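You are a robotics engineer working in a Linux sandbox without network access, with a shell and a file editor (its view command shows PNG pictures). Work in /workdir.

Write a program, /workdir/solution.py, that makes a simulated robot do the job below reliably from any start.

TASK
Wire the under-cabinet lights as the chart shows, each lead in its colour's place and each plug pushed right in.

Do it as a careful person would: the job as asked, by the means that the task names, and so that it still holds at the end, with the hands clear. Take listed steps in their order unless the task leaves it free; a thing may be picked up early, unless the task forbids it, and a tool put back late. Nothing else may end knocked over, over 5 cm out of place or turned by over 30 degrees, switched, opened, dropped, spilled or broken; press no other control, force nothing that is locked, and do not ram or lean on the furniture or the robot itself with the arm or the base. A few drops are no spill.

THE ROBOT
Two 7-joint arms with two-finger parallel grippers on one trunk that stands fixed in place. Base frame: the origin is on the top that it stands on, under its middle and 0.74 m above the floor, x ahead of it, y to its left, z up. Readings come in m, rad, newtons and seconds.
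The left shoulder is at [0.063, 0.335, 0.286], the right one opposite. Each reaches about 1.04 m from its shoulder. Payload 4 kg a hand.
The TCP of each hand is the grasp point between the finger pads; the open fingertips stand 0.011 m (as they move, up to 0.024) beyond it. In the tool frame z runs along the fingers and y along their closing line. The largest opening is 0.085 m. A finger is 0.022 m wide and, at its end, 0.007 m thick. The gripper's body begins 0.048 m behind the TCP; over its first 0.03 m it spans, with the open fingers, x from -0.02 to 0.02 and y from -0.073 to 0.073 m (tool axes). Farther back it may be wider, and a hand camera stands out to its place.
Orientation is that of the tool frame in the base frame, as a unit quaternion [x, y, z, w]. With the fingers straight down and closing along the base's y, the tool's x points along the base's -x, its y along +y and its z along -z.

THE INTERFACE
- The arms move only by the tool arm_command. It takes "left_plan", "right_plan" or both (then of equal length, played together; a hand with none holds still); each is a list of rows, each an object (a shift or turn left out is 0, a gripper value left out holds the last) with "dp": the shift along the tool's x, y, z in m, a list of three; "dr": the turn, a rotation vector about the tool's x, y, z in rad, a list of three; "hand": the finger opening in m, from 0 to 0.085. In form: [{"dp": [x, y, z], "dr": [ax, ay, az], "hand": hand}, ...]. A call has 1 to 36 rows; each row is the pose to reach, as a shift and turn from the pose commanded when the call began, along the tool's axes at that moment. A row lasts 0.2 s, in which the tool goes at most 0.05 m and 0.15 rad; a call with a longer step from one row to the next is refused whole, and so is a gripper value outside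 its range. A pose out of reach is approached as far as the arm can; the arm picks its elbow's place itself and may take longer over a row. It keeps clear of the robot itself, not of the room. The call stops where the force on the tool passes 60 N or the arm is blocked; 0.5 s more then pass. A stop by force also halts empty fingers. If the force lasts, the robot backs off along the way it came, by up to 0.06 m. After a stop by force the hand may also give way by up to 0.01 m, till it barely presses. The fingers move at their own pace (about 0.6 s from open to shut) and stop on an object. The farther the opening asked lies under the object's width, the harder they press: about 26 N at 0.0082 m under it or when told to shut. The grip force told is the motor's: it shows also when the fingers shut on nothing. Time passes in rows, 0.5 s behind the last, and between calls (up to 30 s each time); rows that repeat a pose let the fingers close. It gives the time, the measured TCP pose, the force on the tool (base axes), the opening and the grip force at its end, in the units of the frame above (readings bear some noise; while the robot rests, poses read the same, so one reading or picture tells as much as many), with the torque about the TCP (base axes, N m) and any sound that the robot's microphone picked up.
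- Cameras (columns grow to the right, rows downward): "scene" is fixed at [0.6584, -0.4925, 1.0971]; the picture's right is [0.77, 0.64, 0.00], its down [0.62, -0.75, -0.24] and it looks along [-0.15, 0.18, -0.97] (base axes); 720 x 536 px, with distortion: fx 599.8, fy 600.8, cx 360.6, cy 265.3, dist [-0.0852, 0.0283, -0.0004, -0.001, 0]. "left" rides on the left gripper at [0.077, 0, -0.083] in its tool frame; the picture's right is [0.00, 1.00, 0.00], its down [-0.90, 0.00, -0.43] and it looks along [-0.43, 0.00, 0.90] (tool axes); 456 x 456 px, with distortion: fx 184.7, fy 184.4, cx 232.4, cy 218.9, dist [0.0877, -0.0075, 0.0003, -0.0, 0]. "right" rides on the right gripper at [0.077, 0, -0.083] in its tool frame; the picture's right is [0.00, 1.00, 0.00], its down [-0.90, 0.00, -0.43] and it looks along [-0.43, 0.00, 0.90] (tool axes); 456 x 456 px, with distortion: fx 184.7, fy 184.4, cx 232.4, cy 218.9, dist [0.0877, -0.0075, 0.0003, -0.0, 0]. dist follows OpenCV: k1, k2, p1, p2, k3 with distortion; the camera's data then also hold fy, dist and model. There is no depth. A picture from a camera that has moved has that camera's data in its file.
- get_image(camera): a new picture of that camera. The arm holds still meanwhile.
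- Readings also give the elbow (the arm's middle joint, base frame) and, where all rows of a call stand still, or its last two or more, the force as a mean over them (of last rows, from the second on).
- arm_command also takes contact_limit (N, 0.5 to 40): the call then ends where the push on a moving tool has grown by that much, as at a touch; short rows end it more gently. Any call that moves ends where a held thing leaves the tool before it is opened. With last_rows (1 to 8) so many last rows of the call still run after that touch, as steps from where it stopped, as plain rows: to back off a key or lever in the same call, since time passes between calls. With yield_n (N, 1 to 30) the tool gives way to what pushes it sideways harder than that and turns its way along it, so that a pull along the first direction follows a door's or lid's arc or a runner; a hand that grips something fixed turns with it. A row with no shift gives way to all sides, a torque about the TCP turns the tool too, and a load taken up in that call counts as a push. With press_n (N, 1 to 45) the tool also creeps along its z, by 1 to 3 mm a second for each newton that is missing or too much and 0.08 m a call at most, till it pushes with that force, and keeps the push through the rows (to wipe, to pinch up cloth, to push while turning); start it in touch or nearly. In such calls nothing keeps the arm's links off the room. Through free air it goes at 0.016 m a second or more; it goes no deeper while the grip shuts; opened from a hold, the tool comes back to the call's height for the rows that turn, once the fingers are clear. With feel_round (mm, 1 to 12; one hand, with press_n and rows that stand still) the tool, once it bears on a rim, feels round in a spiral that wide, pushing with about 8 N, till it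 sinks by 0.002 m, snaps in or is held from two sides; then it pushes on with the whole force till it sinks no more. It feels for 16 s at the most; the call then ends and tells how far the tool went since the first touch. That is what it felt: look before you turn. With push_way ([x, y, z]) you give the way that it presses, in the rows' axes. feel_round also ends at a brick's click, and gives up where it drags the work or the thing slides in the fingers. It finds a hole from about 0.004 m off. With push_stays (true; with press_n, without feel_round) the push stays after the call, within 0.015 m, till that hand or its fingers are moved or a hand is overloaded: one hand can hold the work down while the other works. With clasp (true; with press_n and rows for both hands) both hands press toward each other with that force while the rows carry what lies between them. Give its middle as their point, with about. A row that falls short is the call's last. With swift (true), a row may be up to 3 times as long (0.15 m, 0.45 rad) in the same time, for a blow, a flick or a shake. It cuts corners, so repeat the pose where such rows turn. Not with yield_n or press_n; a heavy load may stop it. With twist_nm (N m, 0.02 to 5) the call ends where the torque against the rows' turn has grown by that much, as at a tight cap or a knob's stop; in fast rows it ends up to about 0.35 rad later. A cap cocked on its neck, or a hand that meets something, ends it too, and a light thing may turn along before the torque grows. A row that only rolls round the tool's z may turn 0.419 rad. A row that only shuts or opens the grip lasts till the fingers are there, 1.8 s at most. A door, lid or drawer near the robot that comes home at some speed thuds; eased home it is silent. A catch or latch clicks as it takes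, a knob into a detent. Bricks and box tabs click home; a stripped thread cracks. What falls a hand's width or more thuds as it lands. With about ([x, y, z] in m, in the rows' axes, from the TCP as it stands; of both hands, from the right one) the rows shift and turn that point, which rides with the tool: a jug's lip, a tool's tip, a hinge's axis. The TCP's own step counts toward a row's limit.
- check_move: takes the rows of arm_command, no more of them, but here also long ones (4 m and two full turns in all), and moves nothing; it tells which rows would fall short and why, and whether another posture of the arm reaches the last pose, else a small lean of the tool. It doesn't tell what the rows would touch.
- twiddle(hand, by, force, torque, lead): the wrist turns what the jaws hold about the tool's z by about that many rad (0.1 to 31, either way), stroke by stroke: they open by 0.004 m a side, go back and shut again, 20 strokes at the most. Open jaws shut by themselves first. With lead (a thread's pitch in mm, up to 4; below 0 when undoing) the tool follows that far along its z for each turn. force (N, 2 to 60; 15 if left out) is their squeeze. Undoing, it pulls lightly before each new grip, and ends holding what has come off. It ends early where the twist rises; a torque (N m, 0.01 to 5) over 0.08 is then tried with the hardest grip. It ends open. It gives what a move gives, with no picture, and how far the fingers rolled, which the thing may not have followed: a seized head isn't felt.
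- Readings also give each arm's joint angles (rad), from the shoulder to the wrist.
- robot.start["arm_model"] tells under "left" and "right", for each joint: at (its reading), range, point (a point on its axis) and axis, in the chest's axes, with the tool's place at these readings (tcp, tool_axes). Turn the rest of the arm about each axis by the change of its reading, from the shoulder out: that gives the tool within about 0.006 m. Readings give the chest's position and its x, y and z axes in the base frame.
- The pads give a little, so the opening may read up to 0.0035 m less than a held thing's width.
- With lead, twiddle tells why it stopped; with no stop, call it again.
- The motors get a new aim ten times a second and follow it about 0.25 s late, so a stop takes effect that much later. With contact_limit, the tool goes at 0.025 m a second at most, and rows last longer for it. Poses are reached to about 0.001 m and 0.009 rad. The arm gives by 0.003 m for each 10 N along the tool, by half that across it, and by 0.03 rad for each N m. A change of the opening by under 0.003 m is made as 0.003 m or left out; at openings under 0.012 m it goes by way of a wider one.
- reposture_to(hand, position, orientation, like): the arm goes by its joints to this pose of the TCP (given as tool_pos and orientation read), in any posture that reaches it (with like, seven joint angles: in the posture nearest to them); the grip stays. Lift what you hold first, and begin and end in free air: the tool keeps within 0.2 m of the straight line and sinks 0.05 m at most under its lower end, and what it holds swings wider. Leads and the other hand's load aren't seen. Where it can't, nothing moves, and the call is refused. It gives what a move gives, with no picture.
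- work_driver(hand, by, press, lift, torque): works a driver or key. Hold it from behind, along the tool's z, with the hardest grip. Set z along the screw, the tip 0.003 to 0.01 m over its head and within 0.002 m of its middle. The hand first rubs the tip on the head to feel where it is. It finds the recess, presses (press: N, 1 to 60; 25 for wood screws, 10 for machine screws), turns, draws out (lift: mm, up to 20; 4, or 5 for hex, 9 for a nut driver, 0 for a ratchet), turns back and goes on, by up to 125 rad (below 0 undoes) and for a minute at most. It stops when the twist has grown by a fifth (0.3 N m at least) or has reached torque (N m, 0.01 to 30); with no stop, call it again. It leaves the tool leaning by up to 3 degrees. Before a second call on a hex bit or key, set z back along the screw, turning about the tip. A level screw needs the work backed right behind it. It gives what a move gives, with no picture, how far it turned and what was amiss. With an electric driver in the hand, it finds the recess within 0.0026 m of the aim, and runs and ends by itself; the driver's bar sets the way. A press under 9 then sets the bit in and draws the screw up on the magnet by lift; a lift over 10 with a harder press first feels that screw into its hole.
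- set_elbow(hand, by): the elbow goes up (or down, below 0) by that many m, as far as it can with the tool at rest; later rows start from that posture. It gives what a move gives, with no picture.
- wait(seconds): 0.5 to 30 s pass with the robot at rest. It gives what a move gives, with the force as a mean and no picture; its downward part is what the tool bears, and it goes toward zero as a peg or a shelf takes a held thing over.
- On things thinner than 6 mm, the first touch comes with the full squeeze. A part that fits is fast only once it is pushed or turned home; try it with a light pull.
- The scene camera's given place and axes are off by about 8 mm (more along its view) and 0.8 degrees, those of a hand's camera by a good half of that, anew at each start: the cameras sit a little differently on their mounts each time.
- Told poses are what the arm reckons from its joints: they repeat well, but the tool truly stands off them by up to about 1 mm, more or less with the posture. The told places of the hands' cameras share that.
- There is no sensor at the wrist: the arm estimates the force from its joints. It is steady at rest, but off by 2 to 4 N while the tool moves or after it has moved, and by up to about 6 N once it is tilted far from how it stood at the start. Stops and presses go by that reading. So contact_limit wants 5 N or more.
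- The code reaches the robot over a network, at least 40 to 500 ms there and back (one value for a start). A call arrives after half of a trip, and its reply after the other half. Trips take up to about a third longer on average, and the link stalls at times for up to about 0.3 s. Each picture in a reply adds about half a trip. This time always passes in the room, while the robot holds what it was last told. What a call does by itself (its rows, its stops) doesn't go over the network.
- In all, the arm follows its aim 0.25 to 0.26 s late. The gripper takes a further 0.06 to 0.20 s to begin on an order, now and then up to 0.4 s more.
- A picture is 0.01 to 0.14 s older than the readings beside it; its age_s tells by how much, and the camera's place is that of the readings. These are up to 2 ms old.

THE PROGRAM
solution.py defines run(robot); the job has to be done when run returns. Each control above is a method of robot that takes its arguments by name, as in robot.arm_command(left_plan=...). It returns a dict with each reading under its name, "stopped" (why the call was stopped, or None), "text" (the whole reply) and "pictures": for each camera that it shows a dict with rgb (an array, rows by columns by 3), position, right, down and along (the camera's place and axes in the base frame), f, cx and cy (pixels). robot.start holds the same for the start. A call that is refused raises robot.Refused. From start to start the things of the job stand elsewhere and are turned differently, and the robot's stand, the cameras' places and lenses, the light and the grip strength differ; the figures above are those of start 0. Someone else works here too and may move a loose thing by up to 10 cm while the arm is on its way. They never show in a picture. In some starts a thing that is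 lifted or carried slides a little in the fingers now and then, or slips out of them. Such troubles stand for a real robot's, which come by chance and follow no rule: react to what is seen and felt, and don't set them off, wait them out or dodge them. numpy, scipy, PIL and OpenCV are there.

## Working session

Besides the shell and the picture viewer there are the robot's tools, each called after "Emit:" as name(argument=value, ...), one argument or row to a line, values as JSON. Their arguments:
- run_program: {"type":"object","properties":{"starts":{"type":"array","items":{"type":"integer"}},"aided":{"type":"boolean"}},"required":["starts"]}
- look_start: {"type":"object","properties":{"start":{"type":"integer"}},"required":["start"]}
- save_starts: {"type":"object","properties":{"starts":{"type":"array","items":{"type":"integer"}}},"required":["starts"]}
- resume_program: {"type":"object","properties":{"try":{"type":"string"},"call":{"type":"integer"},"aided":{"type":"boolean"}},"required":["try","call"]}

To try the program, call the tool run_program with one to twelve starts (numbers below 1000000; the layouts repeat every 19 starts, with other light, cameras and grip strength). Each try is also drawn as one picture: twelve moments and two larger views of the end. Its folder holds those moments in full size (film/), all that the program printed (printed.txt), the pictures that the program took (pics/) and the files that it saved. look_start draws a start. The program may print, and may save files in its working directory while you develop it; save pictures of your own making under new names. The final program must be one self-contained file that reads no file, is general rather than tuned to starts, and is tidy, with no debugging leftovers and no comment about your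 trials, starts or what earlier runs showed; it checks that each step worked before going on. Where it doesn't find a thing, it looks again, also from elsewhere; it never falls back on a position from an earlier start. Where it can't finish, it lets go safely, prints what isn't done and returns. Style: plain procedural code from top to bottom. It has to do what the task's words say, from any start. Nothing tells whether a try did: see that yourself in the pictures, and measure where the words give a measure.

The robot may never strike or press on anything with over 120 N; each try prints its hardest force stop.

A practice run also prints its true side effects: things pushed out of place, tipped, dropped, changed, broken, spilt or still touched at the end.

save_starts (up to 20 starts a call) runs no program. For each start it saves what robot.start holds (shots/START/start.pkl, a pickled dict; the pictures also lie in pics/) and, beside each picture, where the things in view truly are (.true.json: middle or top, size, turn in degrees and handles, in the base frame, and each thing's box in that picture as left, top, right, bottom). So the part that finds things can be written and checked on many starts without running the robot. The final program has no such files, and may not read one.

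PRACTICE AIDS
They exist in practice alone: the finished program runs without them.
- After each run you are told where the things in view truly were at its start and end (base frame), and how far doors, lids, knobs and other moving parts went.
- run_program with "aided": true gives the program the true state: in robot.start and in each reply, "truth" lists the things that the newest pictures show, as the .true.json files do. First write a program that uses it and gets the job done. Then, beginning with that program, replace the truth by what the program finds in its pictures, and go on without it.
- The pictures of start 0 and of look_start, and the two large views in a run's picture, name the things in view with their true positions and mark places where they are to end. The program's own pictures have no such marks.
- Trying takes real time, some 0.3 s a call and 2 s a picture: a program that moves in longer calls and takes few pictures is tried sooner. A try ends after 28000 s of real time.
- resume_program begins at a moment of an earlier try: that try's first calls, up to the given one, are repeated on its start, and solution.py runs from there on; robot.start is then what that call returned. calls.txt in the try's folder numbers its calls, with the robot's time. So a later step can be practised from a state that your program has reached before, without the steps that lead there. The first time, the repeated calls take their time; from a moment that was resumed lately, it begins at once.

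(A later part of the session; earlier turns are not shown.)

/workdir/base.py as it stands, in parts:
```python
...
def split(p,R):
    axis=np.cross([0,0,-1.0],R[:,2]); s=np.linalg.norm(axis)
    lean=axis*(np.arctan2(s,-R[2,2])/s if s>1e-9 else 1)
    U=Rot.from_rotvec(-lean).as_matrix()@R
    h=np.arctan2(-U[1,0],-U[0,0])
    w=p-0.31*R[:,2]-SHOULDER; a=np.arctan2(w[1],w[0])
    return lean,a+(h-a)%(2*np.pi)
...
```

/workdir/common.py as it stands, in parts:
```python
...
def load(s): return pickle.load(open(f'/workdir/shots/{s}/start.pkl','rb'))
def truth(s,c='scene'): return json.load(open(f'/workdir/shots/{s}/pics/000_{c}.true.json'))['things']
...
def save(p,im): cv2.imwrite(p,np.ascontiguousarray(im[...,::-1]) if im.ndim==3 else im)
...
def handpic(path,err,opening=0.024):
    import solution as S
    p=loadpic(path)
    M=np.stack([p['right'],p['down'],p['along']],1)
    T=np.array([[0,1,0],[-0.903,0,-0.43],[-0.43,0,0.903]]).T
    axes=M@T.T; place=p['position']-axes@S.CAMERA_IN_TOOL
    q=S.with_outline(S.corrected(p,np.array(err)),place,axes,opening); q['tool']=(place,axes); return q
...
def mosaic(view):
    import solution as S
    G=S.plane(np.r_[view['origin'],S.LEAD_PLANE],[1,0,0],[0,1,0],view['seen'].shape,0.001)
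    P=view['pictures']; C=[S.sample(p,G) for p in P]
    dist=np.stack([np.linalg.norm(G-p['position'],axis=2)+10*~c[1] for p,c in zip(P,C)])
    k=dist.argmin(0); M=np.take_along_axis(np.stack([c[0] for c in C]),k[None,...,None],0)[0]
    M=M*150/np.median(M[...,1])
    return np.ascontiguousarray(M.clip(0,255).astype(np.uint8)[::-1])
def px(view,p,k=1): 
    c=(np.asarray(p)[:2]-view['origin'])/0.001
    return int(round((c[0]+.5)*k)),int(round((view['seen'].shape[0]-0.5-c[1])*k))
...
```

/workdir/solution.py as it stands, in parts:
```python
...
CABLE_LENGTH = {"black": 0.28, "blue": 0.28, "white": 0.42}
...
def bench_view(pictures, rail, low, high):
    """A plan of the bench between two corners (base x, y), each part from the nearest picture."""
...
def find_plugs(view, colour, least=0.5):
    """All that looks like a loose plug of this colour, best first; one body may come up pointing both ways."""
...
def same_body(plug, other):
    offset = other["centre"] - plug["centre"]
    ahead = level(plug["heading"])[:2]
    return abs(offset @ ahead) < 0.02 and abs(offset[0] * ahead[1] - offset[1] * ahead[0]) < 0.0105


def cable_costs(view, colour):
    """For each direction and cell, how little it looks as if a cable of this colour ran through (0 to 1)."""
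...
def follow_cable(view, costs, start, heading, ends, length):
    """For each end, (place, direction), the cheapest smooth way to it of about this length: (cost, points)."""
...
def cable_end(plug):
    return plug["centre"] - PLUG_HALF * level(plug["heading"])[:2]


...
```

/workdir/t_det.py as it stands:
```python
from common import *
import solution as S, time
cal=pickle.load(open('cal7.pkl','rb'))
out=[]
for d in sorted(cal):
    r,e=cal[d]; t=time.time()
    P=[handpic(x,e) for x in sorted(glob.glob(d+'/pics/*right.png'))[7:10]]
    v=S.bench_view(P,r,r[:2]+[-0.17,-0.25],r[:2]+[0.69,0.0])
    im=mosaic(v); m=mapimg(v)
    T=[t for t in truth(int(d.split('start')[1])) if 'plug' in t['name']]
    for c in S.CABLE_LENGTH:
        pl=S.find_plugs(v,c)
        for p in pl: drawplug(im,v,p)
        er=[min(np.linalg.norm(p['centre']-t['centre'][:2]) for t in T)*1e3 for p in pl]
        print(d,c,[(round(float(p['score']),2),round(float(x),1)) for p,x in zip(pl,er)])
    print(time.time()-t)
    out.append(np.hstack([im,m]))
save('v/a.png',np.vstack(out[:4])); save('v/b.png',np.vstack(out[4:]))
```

```bash
cd /workdir; python3 t_det.py | head -40; cat shots/3/pics/000_scene.true.json | head -c 3500; ls shots/3 shots/3/pics
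```

```text
runs/007_start1 black [(0.93, 1.0), (0.78, 3.2), (0.69, 3.3), (0.66, 52.0), (0.62, 17.8), (0.59, 72.0), (0.56, 53.0), (0.55, 66.3), (0.55, 18.2), (0.53, 84.6), (0.53, 80.8), (0.53, 77.9)]
runs/007_start1 blue [(0.93, 1.3), (0.92, 1.9)]
runs/007_start1 white [(0.88, 3.9), (0.88, 2.2), (0.87, 2.6), (0.87, 1.6), (0.87, 2.8), (0.85, 2.9), (0.77, 3.0), (0.77, 2.6), (0.76, 3.2), (0.75, 2.4), (0.7, 65.4), (0.69, 65.1), (0.51, 85.0)]
4.6891419887542725
runs/007_start14 black [(0.93, 2.9), (0.8, 7.4), (0.76, 7.9), (0.76, 28.1), (0.72, 116.8), (0.65, 44.8), (0.61, 115.7), (0.57, 41.9), (0.56, 74.0), (0.55, 78.0), (0.54, 43.8), (0.54, 66.9), (0.53, 64.4), (0.52, 31.0), (0.52, 26.5)]
runs/007_start14 blue [(0.92, 2.4), (0.91, 3.4)]
runs/007_start14 white [(0.92, 6.2), (0.9, 2.8), (0.87, 3.2), (0.84, 1.1), (0.84, 4.9), (0.83, 4.1), (0.82, 1.6), (0.79, 2.2), (0.74, 1.1), (0.73, 2.7), (0.73, 7.9), (0.69, 8.2), (0.63, 24.2), (0.61, 76.2), (0.59, 27.6), (0.59, 77.1), (0.54, 82.1), (0.51, 63.6)]
3.650747299194336
runs/007_start17 black [(0.75, 1.4), (0.66, 104.4), (0.65, 3.2), (0.6, 11.3), (0.58, 108.0), (0.56, 10.3), (0.56, 169.2), (0.55, 73.6), (0.54, 36.2), (0.53, 27.8), (0.53, 76.5), (0.53, 33.5), (0.52, 48.5), (0.52, 48.6), (0.51, 165.2)]
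runs/007_start17 blue [(0.92, 1.2), (0.84, 4.0), (0.76, 1.5)]
runs/007_start17 white [(0.91, 2.2), (0.91, 2.9), (0.9, 1.3), (0.9, 1.5), (0.87, 1.5), (0.82, 2.3), (0.81, 1.0), (0.79, 0.8), (0.62, 3.2), (0.61, 7.5), (0.57, 55.1), (0.56, 40.9), (0.53, 44.7)]
4.207367420196533
runs/007_start2 black [(0.93, 0.4), (0.74, 1.8), (0.72, 6.7), (0.57, 100.8), (0.56, 96.3), (0.55, 102.8), (0.55, 103.6), (0.54, 150.2), (0.51, 142.8), (0.51, 82.6)]
runs/007_start2 blue [(0.93, 1.5), (0.91, 0.6), (0.8, 1.5)]
runs/007_start2 white [(0.92, 1.2), (0.9, 2.2), (0.9, 0.2), (0.89, 2.1), (0.88, 1.3), (0.88, 1.2), (0.82, 1.4), (0.81, 1.9), (0.8, 1.6), (0.8, 1.7), (0.79, 0.6), (0.77, 1.9), (0.59, 65.7), (0.59, 67.2)]
4.550350904464722
runs/007_start5 black [(0.92, 1.3), (0.79, 0.8), (0.73, 3.9), (0.72, 40.8), (0.69, 65.5), (0.64, 194.6), (0.63, 41.0), (0.59, 66.1), (0.58, 110.6), (0.56, 115.9), (0.56, 50.1), (0.56, 192.6), (0.53, 55.1)]
runs/007_start5 blue [(0.92, 1.1), (0.92, 1.8), (0.8, 1.2)]
runs/007_start5 white [(0.93, 2.0), (0.9, 3.8), (0.88, 2.4), (0.87, 2.1), (0.87, 2.7), (0.82, 1.5), (0.81, 2.8), (0.8, 3.1), (0.78, 1.5), (0.77, 2.9), (0.77, 3.1), (0.71, 3.4), (0.64, 57.6), (0.63, 57.1), (0.6, 18.7), (0.59, 19.4), (0.51, 164.3)]
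4.785052537918091
runs/007_start6 black [(0.93, 2.3), (0.79, 3.2), (0.69, 1.2), (0.65, 202.8), (0.65, 71.4), (0.62, 82.3), (0.58, 197.5), (0.56, 47.6), (0.54, 115.8), (0.53, 56.3), (0.5, 15.2)]
runs/007_start6 blue [(0.94, 3.6), (0.91, 2.3)]
runs/007_start6 white [(0.9, 2.6), (0.9, 4.6), (0.89, 2.3), (0.88, 2.9), (0.85, 3.5), (0.83, 4.6), (0.81, 5.9), (0.81, 1.6), (0.8, 1.5), (0.79, 2.6), (0.74, 4.4), (0.73, 5.5), (0.63, 50.3), (0.63, 51.4), (0.52, 164.0), (0.51, 163.1)]
4.16359806060791
runs/007_start8 black [(0.6, 9.7), (0.58, 65.5), (0.56, 80.9), (0.54, 27.7), (0.53, 10.3), (0.53, 157.7), (0.52, 81.7)]
runs/007_start8 blue [(0.93, 1.5), (0.93, 2.1)]
runs/007_start8 white [(0.91, 1.9), (0.9, 1.8), (0.89, 3.1), (0.89, 2.2), (0.79, 2.6), (0.79, 2.6), (0.77, 2.6), (0.77, 6.6), (0.71, 69.3), (0.7, 67.6), (0.67, 7.3), (0.63, 113.3), (0.61, 110.0), (0.54, 100.5)]
3.420839786529541
runs/007_start9 black [(0.86, 2.5), (0.79, 3.1), (0.69, 44.1), (0.66, 235.3), (0.64, 97.5), (0.62, 44.4), (0.61, 147.6), (0.61, 144.0), (0.59, 100.2), (0.58, 227.4), (0.57, 210.9), (0.56, 65.3), (0.54, 85.6), (0.53, 86.2), (0.52, 91.6)]
runs/007_start9 blue [(0.91, 1.2), (0.91, 1.8)]
runs/007_start9 white [(0.9, 4.5), (0.88, 0.9), (0.88, 3.6), (0.88, 0.7), (0.87, 0.8), (0.81, 3.6), (0.8, 4.2), (0.78, 1.6), (0.78, 1.8), (0.77, 1.0), (0.7, 4.7), (0.54, 55.8)]
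3.84061598777771
{"time_s": 0.0, "things": [{"name": "black lead", "centre": [0.246, -0.367, 0.003], "corners": [[0.314, -0.348, 0.007], [0.293, -0.314, 0.007], [0.192, -0.389, 0.002], [0.207, -0.41, 0.002]], "top_z": 0.007, "box": [173, 247, 230, 270]}, {"name": "black plug", "centre": [0.332, -0.337, 0.007], "size": [0.014, 0.014, 0.046], "yaw": 136.0, "tilt": 90, "foot_top_z": [0.0, 0.014], "box": [230, 259, 251, 267]}, {"name": "black plug", "centre": [0.311, -0.303, 0.007], "size": [0.014, 0.014, 0.046], "yaw": -64.0, "tilt": 90, "foot_top_z": [0.0, 0.014], "box": [230, 243, 251, 250]}, {"name": "blue lead", "centre": [0.455, -0.33, 0.003], "corners": [[0.527, -0.327, 0.007], [0.513, -0.289, 0.007], [0.4, -0.331, 0.002], [0.409, -0.361, 0.002]], "top_z": 0.007, "box": [262, 273, 322, 300]}, {"name": "blue plug", "centre": [0.546, -0.32, 0.007], "size": [0.014, 0.014, 0.046], "yaw": 118.0, "tilt": 90, "foot_top_z": [0.0, 0.014], "box": [319, 297, 340, 305]}, {"name": "blue plug", "centre": [0.533, -0.282, 0.007], "size": [0.014, 0.014, 0.046], "yaw": -83.0, "tilt": 90, "foot_top_z": [0.0, 0.014], "box": [322, 279, 343, 288]}, {"name": "white lead", "centre": [0.814, -0.281, 0.002], "corners": [[0.904, -0.281, 0.002], [0.897, -0.251, 0.002], [0.709, -0.277, 0.007], [0.715, -0.317, 0.007]], "top_z": 0.007, "box": [402, 318, 496, 365]}, {"name": "white plug", "centre": [0.695, -0.32, 0.007], "size": [0.014, 0.014, 0.046], "yaw": 102.0, "tilt": 90, "foot_top_z": [0.0, 0.014], "box": [381, 328, 402, 338]}, {"name": "white plug", "centre": [0.689, -0.28, 0.007], "size": [0.014, 0.014, 0.046], "yaw": -86.0, "tilt": 90, "foot_top_z": [0.0, 0.014], "box": [387, 311, 408, 320]}, {"name": "white lead", "centre": [0.436, -0.407, 0.002], "corners": [[0.542, -0.412, 0.007], [0.536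, -0.373, 0.007], [0.346, -0.406, 0.002], [0.353, -0.437, 0.002]], "top_z": 0.007, "box": [222, 292, 312, 338]}, {"name": "white plug", "centre": [0.562, -0.409, 0.007], "size": [0.014, 0.014, 0.046], "yaw": 101.0, "tilt": 90, "foot_top_z": [0.0, 0.014], "box": [304, 336, 326, 346]}, {"name": "white plug", "centre": [0.557, -0.37, 0.007], "size": [0.014, 0.014, 0.046], "yaw": -86.0, "tilt": 90, "foot_top_z": [0.0, 0.014], "box": [312, 318, 332, 329]}, {"name": "white lead", "centre": [0.776, -0.414, 0.002], "corners": [[0.864, -0.407, 0.002], [0.676, -0.382, 0.007], [0.671, -0.422, 0.007], [0.862, -0.437, 0.002]], "top_z": 0.007, "box": [360, 355, 450, 425]}, {"name": "white plug", "centre": [0.65, -0.419, 0.007], "size": [0.014, 0.014, 0.046], "yaw": 86.0, "tilt": 90, "foot_top_z": [0.0, 0.014], "box": [341, 358, 361, 373]}, {"name": "white plug", "centre": [0.655, -0.379, 0.007], "size": [0.014, 0.014, 0.046], "yaw": -101.0, "tilt": 90, "foot_top_z": [0.0, 0.014], "box": [352, 342, 372, 357]}, {"name": "wiring chart", "centre": [0.644, 0.001, 0.133], "size": [0.42, 0.193, 0.265], "yaw": 2.0, "tilt": 0, "foot_top_z": [0.0, 0.265], "box": [333, 74, 572, 274]}]}shots/3:
pics
start.pkl

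shots/3/pics:
000_left.json
000_left.png
000_left.true.json
000_right.json
000_right.png
000_right.true.json
000_scene.json
000_scene.png
000_scene.true.json
```

View /workdir/start0/pics/000_scene.png

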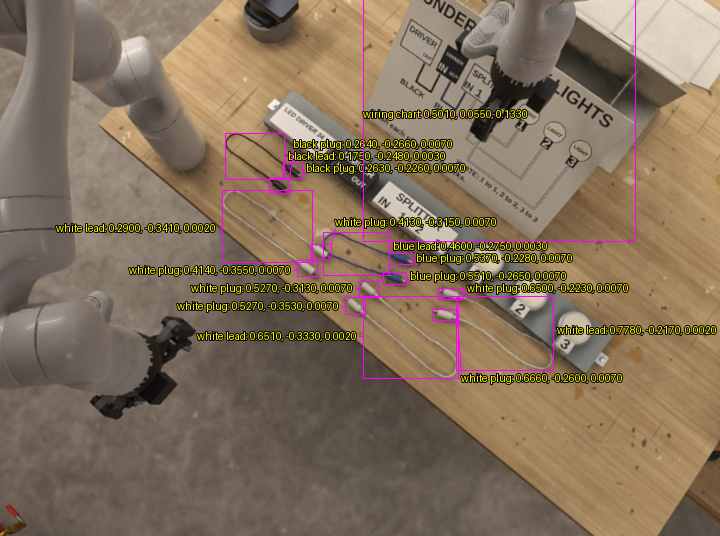

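View /workdir/v/a.png

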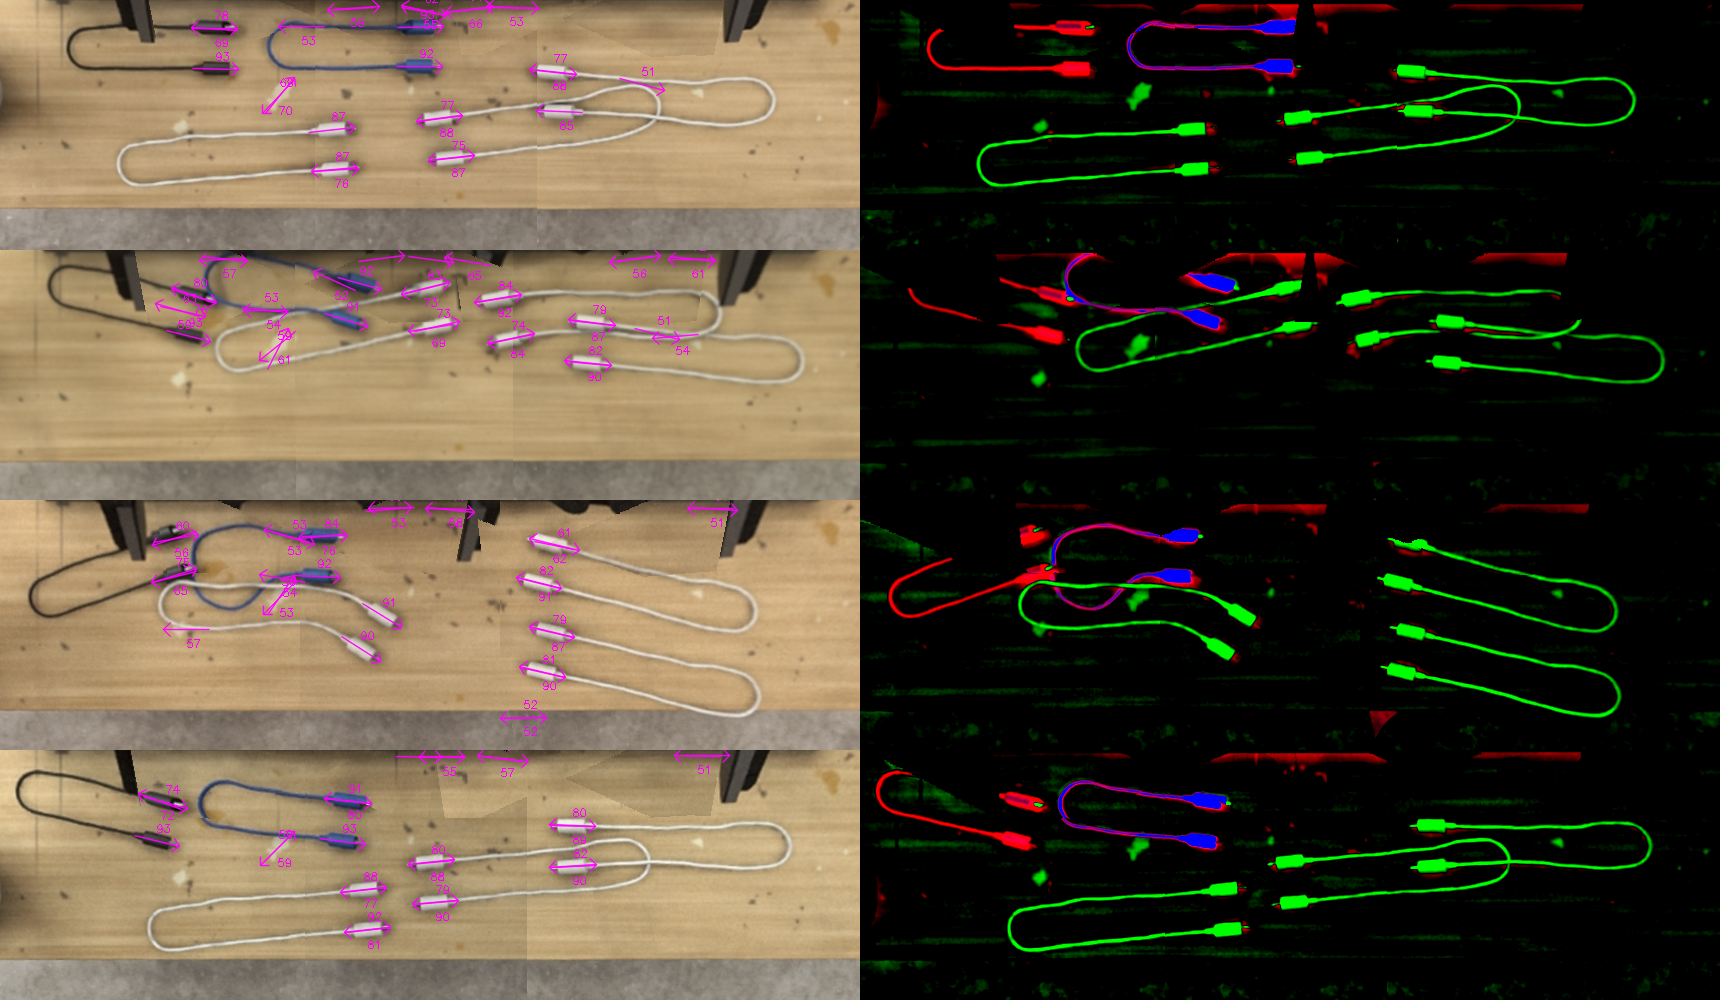

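View /workdir/v/b.png

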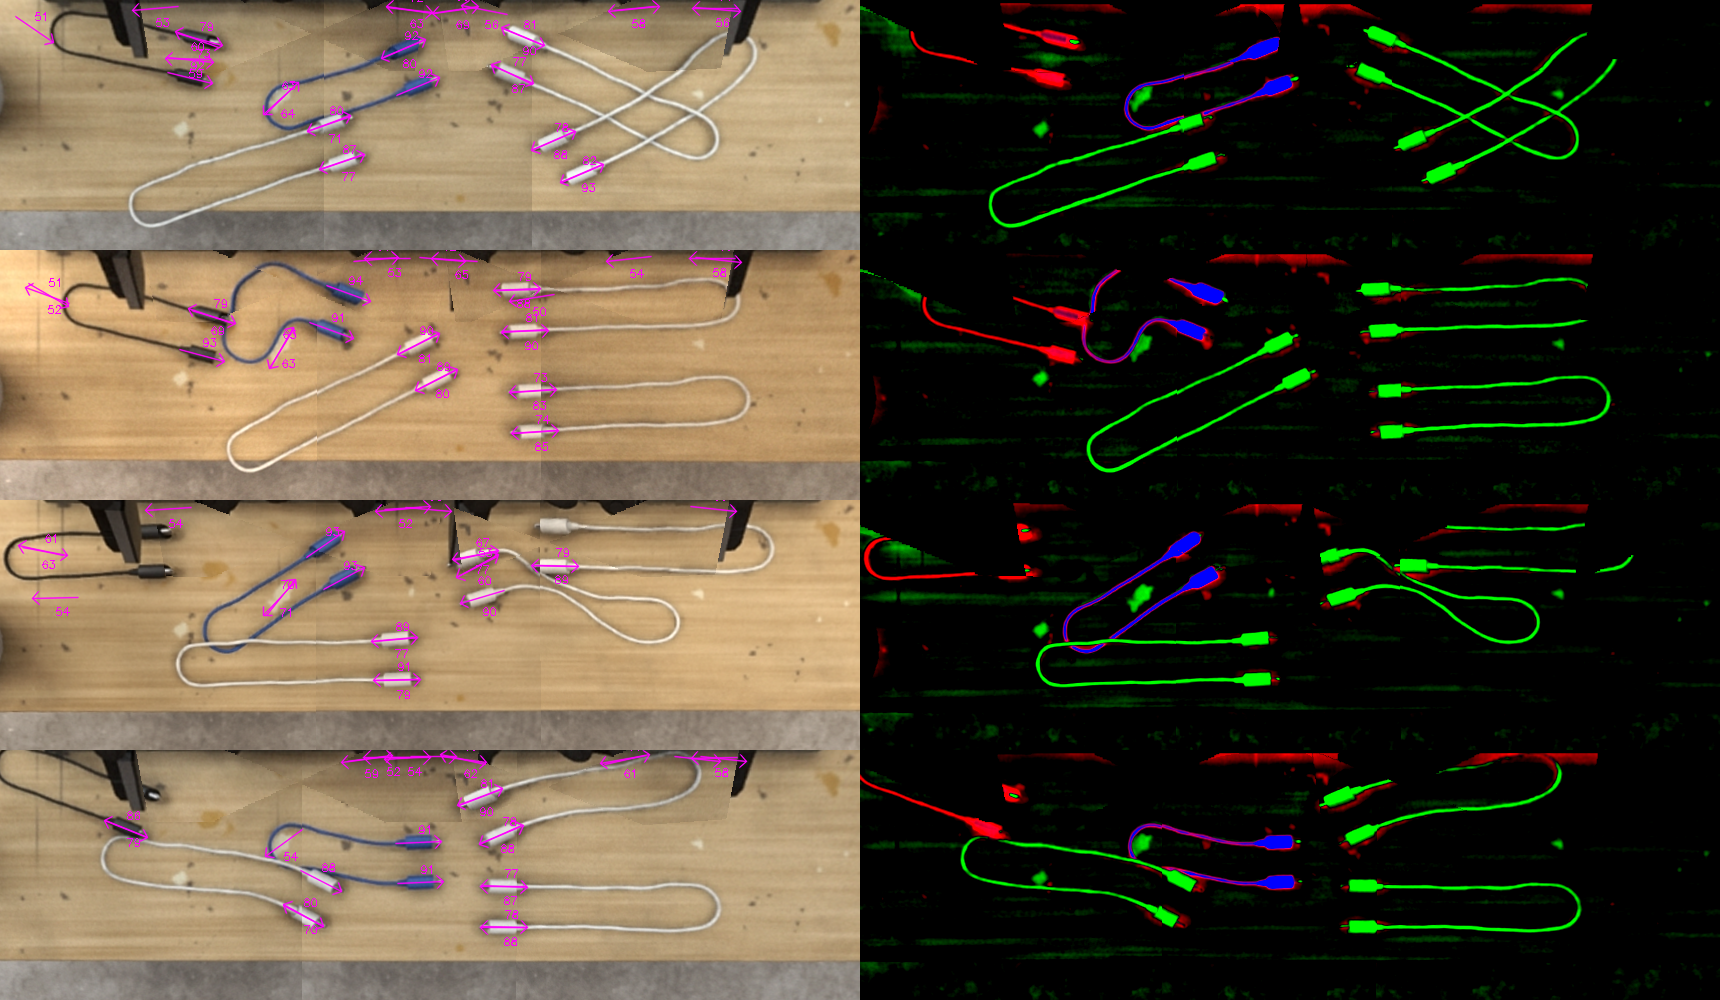

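```bash
cd /workdir; cat > t_tr.py <<'E'
from common import *
import solution as S, time
cal=pickle.load(open('cal7.pkl','rb'))
out=[]
for d in sorted(cal)[:4]:
    r,e=cal[d]
    P=[handpic(x,e) for x in sorted(glob.glob(d+'/pics/*right.png'))[7:10]]
    v=S.bench_view(P,r,r[:2]+[-0.2,-0.25],r[:2]+[0.69,0.0])
    im=mosaic(v)
    T=[t for t in truth(int(d.split('start')[1])) if 'plug' in t['name']]
    for c in S.CABLE_LENGTH:
        pl=[p for p in S.find_plugs(v,c) if p['score']>0.72]
        costs=S.cable_costs(v,c)
        for p in pl:
            t=time.time()
            oth=[q for q in pl if not S.same_body(p,q)]
            if not oth: continue
            w=S.follow_cable(v,costs,S.cable_end(p),p['heading']+np.pi,[(S.cable_end(q),q['heading']) for q in oth],S.CABLE_LENGTH[c])
            cs=[x[0] for x in w]; k=np.argmin(cs)
            print(d,c,round(p['score'],2),p['centre'].round(3),np.sort(cs).round(1)[:3],len(w[k][1])*4,round(time.time()-t,2))
            if cs[k]<30: cv2.polylines(im,[np.array([px(v,q) for q in w[k][1]])],False,(255,0,0),1)
    out.append(im)
save('v/a.png',np.vstack(out))
E
python3 t_tr.py
```

```text
runs/007_start1 black 0.93 [ 0.323 -0.305] [15.3] 272 1.05
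runs/007_start1 black 0.78 [ 0.322 -0.264] [15.4] 272 1.08
runs/007_start1 blue 0.93 [ 0.528 -0.263] [5.9] 280 1.05
runs/007_start1 blue 0.92 [ 0.526 -0.302] [6.1] 280 1.06
runs/007_start1 white 0.88 [ 0.659 -0.307] [ 6.8 17.9 34.5] 416 1.68
runs/007_start1 white 0.88 [ 0.546 -0.354] [ 8.7 18.5 31.7] 412 1.72
runs/007_start1 white 0.87 [ 0.442 -0.405] [  8.3 189.  303.3] 408 1.7
runs/007_start1 white 0.87 [ 0.558 -0.394] [ 9.  30.9 54.3] 412 1.7
runs/007_start1 white 0.87 [ 0.439 -0.365] [  8.5  33.3 241.8] 408 1.7
runs/007_start1 white 0.85 [ 0.667 -0.347] [  6.6  37.3 262.4] 416 1.71
runs/007_start1 white 0.77 [ 0.66  -0.307] [23.5 27.  37. ] 412 1.69
runs/007_start1 white 0.77 [ 0.547 -0.354] [28.1 32.7 37.1] 400 1.68
runs/007_start1 white 0.76 [ 0.441 -0.405] [25.3 31.5 57.2] 420 1.69
runs/007_start1 white 0.75 [ 0.559 -0.394] [31.3 34.6 38.2] 392 1.72
runs/007_start14 black 0.93 [ 0.344 -0.322] [156.5 201.1 599.8] 328 1.08
runs/007_start14 black 0.8 [ 0.35  -0.282] [ 25.4 207.6] 268 1.05
runs/007_start14 black 0.76 [ 0.349 -0.282] [ 20.9 151.9] 272 1.08
runs/007_start14 black 0.76 [ 0.587 -0.246] [31.3 35.6 39.4] 276 1.07
runs/007_start14 blue 0.92 [ 0.515 -0.27 ] [19.8] 280 0.74
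runs/007_start14 blue 0.91 [ 0.502 -0.306] [19.8] 280 0.74
runs/007_start14 white 0.92 [ 0.653 -0.285] [15.4 33.4 35.1] 416 1.18
runs/007_start14 white 0.9 [ 0.743 -0.349] [10.3 34.4 58.3] 408 1.19
runs/007_start14 white 0.87 [ 0.747 -0.309] [10.2 23.3 34. ] 408 1.39
runs/007_start14 white 0.84 [ 0.666 -0.325] [14.9 34.8 52.4] 412 1.82
runs/007_start14 white 0.84 [ 0.654 -0.285] [ 58.9  66.7 266.4] 468 1.82
runs/007_start14 white 0.83 [ 0.583 -0.274] [11.7 40.  66.1] 416 1.8
runs/007_start14 white 0.82 [ 0.744 -0.349] [23.6 44.8 71.4] 412 1.79
runs/007_start14 white 0.79 [ 0.748 -0.309] [34.6 40.1 88.6] 388 1.8
runs/007_start14 white 0.74 [ 0.667 -0.325] [24.6 47.  65.6] 416 1.77
runs/007_start14 white 0.73 [ 0.592 -0.313] [11.4 39.5 63.9] 416 1.77
runs/007_start14 white 0.73 [ 0.579 -0.275] [21.7 40.5 48.5] 412 1.74
runs/007_start17 blue 0.92 [ 0.475 -0.261] [12.3 36.4] 272 1.12
runs/007_start17 blue 0.84 [ 0.482 -0.221] [11.8] 272 1.1
runs/007_start17 blue 0.76 [ 0.479 -0.221] [57.3] 328 1.08
runs/007_start17 white 0.91 [ 0.539 -0.3  ] [   9.4 1017.7 1135.6] 412 1.72
runs/007_start17 white 0.91 [ 0.696 -0.268] [26.5 31.9 33.1] 448 1.69
runs/007_start17 white 0.9 [ 0.7   -0.357] [ 7.3 26.  34.9] 412 1.28
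runs/007_start17 white 0.9 [ 0.518 -0.334] [  8.4 704.3 859.4] 412 1.18
runs/007_start17 white 0.87 [ 0.709 -0.317] [ 6.4 27.  32.4] 412 1.16
runs/007_start17 white 0.82 [ 0.697 -0.268] [ 78.  210.8 242.2] 468 1.14
runs/007_start17 white 0.81 [ 0.7   -0.357] [113.7 358.7 450.3] 468 1.14
runs/007_start17 white 0.79 [ 0.71  -0.317] [ 95.  123.2 267.8] 468 1.14
runs/007_start2 black 0.93 [ 0.264 -0.278] [18.9] 272 0.73
runs/007_start2 black 0.74 [ 0.272 -0.24 ] [19.1] 268 0.75
runs/007_start2 blue 0.93 [ 0.45  -0.279] [ 7.6 34.5] 272 0.77
runs/007_start2 blue 0.91 [ 0.456 -0.238] [7.2] 272 0.78
runs/007_start2 blue 0.8 [ 0.455 -0.238] [108.2] 328 1.01
runs/007_start2 white 0.92 [ 0.475 -0.367] [ 6.7 33.3 52.7] 412 1.22
runs/007_start2 white 0.9 [ 0.68  -0.304] [ 6.6 36.7 51.5] 416 1.26
runs/007_start2 white 0.9 [ 0.542 -0.34 ] [ 7.  35.1 40.2] 412 1.25
runs/007_start2 white 0.89 [ 0.679 -0.263] [  6.   35.7 523. ] 416 1.3
runs/007_start2 white 0.88 [ 0.471 -0.327] [ 6.3 32.7 56.3] 412 1.26
runs/007_start2 white 0.88 [ 0.538 -0.299] [ 7.5 36.  39.3] 412 1.22
runs/007_start2 white 0.82 [ 0.681 -0.304] [23.3 24.3 33.8] 412 1.27
runs/007_start2 white 0.81 [ 0.474 -0.367] [25.3 27.9 36. ] 412 1.25
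runs/007_start2 white 0.8 [ 0.68  -0.263] [24.3 26.1 34. ] 420 1.25
runs/007_start2 white 0.8 [ 0.539 -0.299] [34.5 39.2 41.5] 404 1.56
runs/007_start2 white 0.79 [ 0.543 -0.34 ] [45.5 52.6 56. ] 404 1.73
runs/007_start2 white 0.77 [ 0.47  -0.327] [25.3 29.  35.1] 416 1.74
```

```bash
cd /workdir; cat runs/005_start0/calls.txt | cut -c1-260 | head -40; tail -30 runs/006_start0/printed.txt | cut -c1-900; cat base.py | head -80
```

```text
1 1.2 s arm_command
2 6.1 s arm_command
3 11.1 s arm_command
4 12.3 s arm_command
5 12.4 s get_image
6 13.5 s arm_command
7 13.6 s get_image
8 16.6 s arm_command
9 17.4 s arm_command
10 18.3 s arm_command
11 18.5 s get_image
12 19.5 s arm_command
13 19.6 s get_image
14 19.8 s get_image
15 23.2 s arm_command
16 23.3 s get_image
17 23.4 s get_image
18 24.3 s arm_command
19 24.4 s get_image
20 27.1 s arm_command
21 27.2 s get_image
22 28.1 s arm_command
23 28.9 s arm_command
24 29.0 s get_image
25 32.1 s arm_command
26 32.2 s get_image
27 33.1 s arm_command
28 33.9 s arm_command
29 34.0 s get_image
30 36.7 s arm_command
31 36.8 s get_image
32 37.6 s arm_command
33 38.4 s arm_command
34 38.5 s get_image
35 39.5 s arm_command
36 40.5 s arm_command
37 41.5 s arm_command
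38 42.5 s arm_command
39 43.5 s arm_command
40 44.5 s arm_command
--- 0 0 {}
near t 24.0 [ 492.6 -213.7   49.6] F [0.6, -0.7, -1.3] M [0.18, 0.12, 0.1] o 0.0139 25.8 [] {}
press t 26.2 [ 491.7 -203.2   49.8] F [-2.7, -15.1, 4.6] M [-0.04, 0.02, 0.06] o 0.0139 26.1 [] {}
press t 28.4 [ 491.5 -198.7   49.6] F [-3.4, -24.8, 5.0] M [-0.15, -0.19, 0.28] o 0.0139 25.6 ['heard: snap'] {'heard': 'snap'}
back t 31.1 [ 492.7 -212.9   48.7] F [0.4, 1.0, -0.5] M [-0.18, 0.16, 0.03] o 0.0139 25.8 ['heard: pop'] {'heard': 'pop'}
--- 0.0015 0 {}
near t 32.1 [ 492.2 -204.3   48.9] F [-4.2, -12.2, 3.7] M [0.06, 0.04, 0.11] o 0.0139 25.5 [] {}
press t 34.3 [ 492.2 -203.3   49.2] F [-5.0, -15.4, 3.7] M [-0.15, -0.02, 0.12] o 0.0139 26.1 [] {}
press t 36.5 [ 491.9 -198.9   49.2] F [-6.6, -25.3, 6.2] M [-0.45, 0.0, 0.07] o 0.0139 25.8 ['heard: snap'] {'heard': 'snap'}
back t 39.2 [ 494.7 -212.2   48.6] F [-0.5, 0.2, -1.5] M [-0.08, 0.07, 0.05] o 0.0139 26.1 ['heard: pop'] {'heard': 'pop'}
--- 0 0.0015 {}
near t 40.1 [ 492.1 -203.7   48.9] F [-2.8, -12.3, -1.0] M [-0.13, 0.18, 0.09] o 0.0139 25.7 [] {}
press t 42.3 [ 491.9 -203.2   49.2] F [-2.5, -14.9, -0.2] M [-0.11, 0.26, 0.12] o 0.0139 26.3 [] {}
press t 44.5 [ 491.6 -198.7   49.2] F [-4.0, -25.1, 0.7] M [-0.48, 0.02, 0.08] o 0.0139 25.9 ['heard: snap'] {'heard': 'snap'}
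back t 47.3 [ 494.5 -211.2   49.9] F [-0.3, 0.2, -1.9] M [-0.1, -0.04, 0.05] o 0.0139 25.4 ['heard: pop'] {'heard': 'pop'}
--- 0 -0.0015 {}
near t 48.2 [ 495.1 -208.5   50.7] F [-1.6, -18.6, 2.1] M [-0.28, 0.15, 0.07] o 0.0139 25.4 [] {}
press t 50.4 [ 495.1 -208.5   50.6] F [-0.6, -14.7, 0.9] M [-0.25, 0.13, 0.05] o 0.0139 25.3 [] {}
press t 52.6 [ 495.  -208.3   50.8] F [-2.9, -25.4, 2.5] M [-0.52, -0.05, 0.11] o 0.0139 25.7 [] {}
back t 55.3 [ 495.3 -221.4   48.4] F [-0.2, 0.5, -1.4] M [-0.23, 0.15, 0.07] o 0.0139 25.6 [] {}
--- 0.003 0 {}
near t 56.3 [ 492.2 -203.6   48.7] F [-5.3, -12.6, 3.0] M [-0.03, 0.08, 0.18] o 0.0139 26.1 [] {}
press t 58.5 [ 492.3 -203.1   48.7] F [-5.9, -14.9, 3.3] M [-0.04, 0.05, 0.15] o 0.0139 25.6 [] {}
press t 60.7 [ 492.  -198.5   48.9] F [-4.3, -26.1, 5.1] M [-0.41, 0.12, 0.02] o 0.0139 26.0 ['heard: snap'] {'heard': 'snap'}
back t 63.6 [ 494.8 -211.7   46.9] F [0.1, 0.4, -0.3] M [-0.18, 0.08, 0.13] o 0.0139 26.4 ['heard: pop'] {'heard': 'pop'}
--- 0.003 0.002 {'feel_round': 5}
near t 64.5 [ 495.4 -208.1   48.6] F [-2.9, -18.4, -1.0] M [-0.23, 0.08, 0.04] o 0.0139 25.8 [] {}
press t 70.5 [ 491.2 -203.6   48.1] F [1.0, -0.6, -0.4] M [0.0, 0.11, 0.0] o 0.0139 26.2 ['the right tool went since the first touch: [-0.0044, 0.0045, -0.0007]', 'stopped in row 8 (right hand): it sank and bears again, or is held from two sides; the commanded pose is now the measured one'] {}
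press t 72.7 [ 490.8 -199.1   48.7] F [-2.2, -25.2, 2.9] M [-0.41, -0.07, 0.14] o 0.0139 25.5 ['heard: snap'] {'heard': 'snap'}
back t 75.5 [ 492.2 -211.9   48.6] F [2.4, 0.0, -0.1] M [-0.05, 0.51, 0.06] o 0.0139 26.2 ['heard: pop'] {'heard': 'pop'}
import numpy as np, cv2
from scipy.spatial.transform import Rotation as Rot

S = {}
def note(reply):
    S['now'] = reply
    return reply
def pose(hand='right'):
    r = S['now']
    return np.array(r[hand+'_tool_pos'], float), Rot.from_quat(r[hand+'_orientation']).as_matrix()
def tool_frame(heading, pitch=0.0, roll=0.0):
    """tool -x along heading; pitch>0 tilts the fingers forward; roll about heading"""
    down = np.diag([-1.0, 1.0, -1.0])
    return (Rot.from_euler('z', heading)*Rot.from_euler('x', roll)*Rot.from_euler('y', -pitch)).as_matrix() @ down
DOWN=np.diag([-1.0,1.0,-1.0])
SHOULDER=np.array([0.06,-0.333,0.286])
def split(p,R):
    axis=np.cross([0,0,-1.0],R[:,2]); s=np.linalg.norm(axis)
    lean=axis*(np.arctan2(s,-R[2,2])/s if s>1e-9 else 1)
    U=Rot.from_rotvec(-lean).as_matrix()@R
    h=np.arctan2(-U[1,0],-U[0,0])
    w=p-0.31*R[:,2]-SHOULDER; a=np.arctan2(w[1],w[0])
    return lean,a+(h-a)%(2*np.pi)
def join(lean,h):
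    return (Rot.from_rotvec(lean)*Rot.from_euler('z',h)).as_matrix()@DOWN
def rows_to(p0,R0,way,step=0.04,turn=0.13,side='right'):
    rows=[]; p,R=p0,R0
    for q,Q in way:
        l0,h0=split(p,R); l1,h1=split(q,Q)
        if side=='left': h1=h0+(h1-h0+np.pi)%(2*np.pi)-np.pi
        n=max(1,int(np.ceil(max(np.linalg.norm(q-p)/step,np.hypot(np.linalg.norm(l1-l0),h1-h0)/turn))))
        for k in range(1,n+1):
            rows.append((p+(q-p)*k/n,join(l0+(l1-l0)*k/n,h0+(h1-h0)*k/n)))
        p,R=q,Q
    return rows
def go(robot,way,side='right',step=0.04,turn=0.13,hand=None,**kw):
    p0,R0=S.get(side) or pose(side)
    way=[(np.array(q,float),Q) for q,Q in way]
    rows=rows_to(p0,R0,way,step,turn,side)
    while rows:
        part,rows=rows[:22],rows[22:]
        plan=[dict(dp=(R0.T@(q-p0)).tolist(),dr=Rot.from_matrix(R0.T@Q).as_rotvec().tolist()) for q,Q in part]
        if hand is not None: plan[0]['hand']=hand
        r=note(robot.arm_command(**{side+'_plan':plan},**kw))
        if r['stopped'] or 'press_n' in kw or 'out of reach' in r['text']:
            S[side]=None; break
        p0,R0=S[side]=part[-1]
    return r
CAM=np.array([0.077,0,-0.083])
def view(target,dist,heading,pitch,roll=0):
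    R=tool_frame(*np.radians([heading,pitch,roll]))
    along=R@np.array([-0.43,0,0.903])
    return np.array(target)-dist*along-R@CAM,R
def park(robot):
    p,R=pose('left')
    go(robot,[([p[0]-0.03,p[1],0.37],R)],side='left')
    go(robot,[([0.35,0.35,0.38],R)],side='left')
def snap(robot,name):
    r=robot.get_image(camera='right')
    import pickle
    pickle.dump((r['pictures']['right'],{k:v for k,v in S['now'].items() if k!='pictures'}),open(name+'.pkl','wb'))
    return r
def brief(tag,r):
    extra=[l for l in r['text'].split('\n') if not any(l.startswith(k) for k in ('t:','left_','right_','chest','left joints','right joints'))]
    print(tag,'t',r['t'],np.round(np.array(r['right_tool_pos'])*1e3,1),'F',r['right_wrist_force'],'M',r['right_moment'],'o',r['right_opening'],r['right_grip_force'],[e[:400] for e in extra],{k:v for k,v in r.items() if not k.startswith(('left','right','chest','text','t','pictures','stopped'))})
    return r
def grip(robot,w,n=1):
    return note(robot.arm_command(right_plan=[dict(hand=w)]*n))
```

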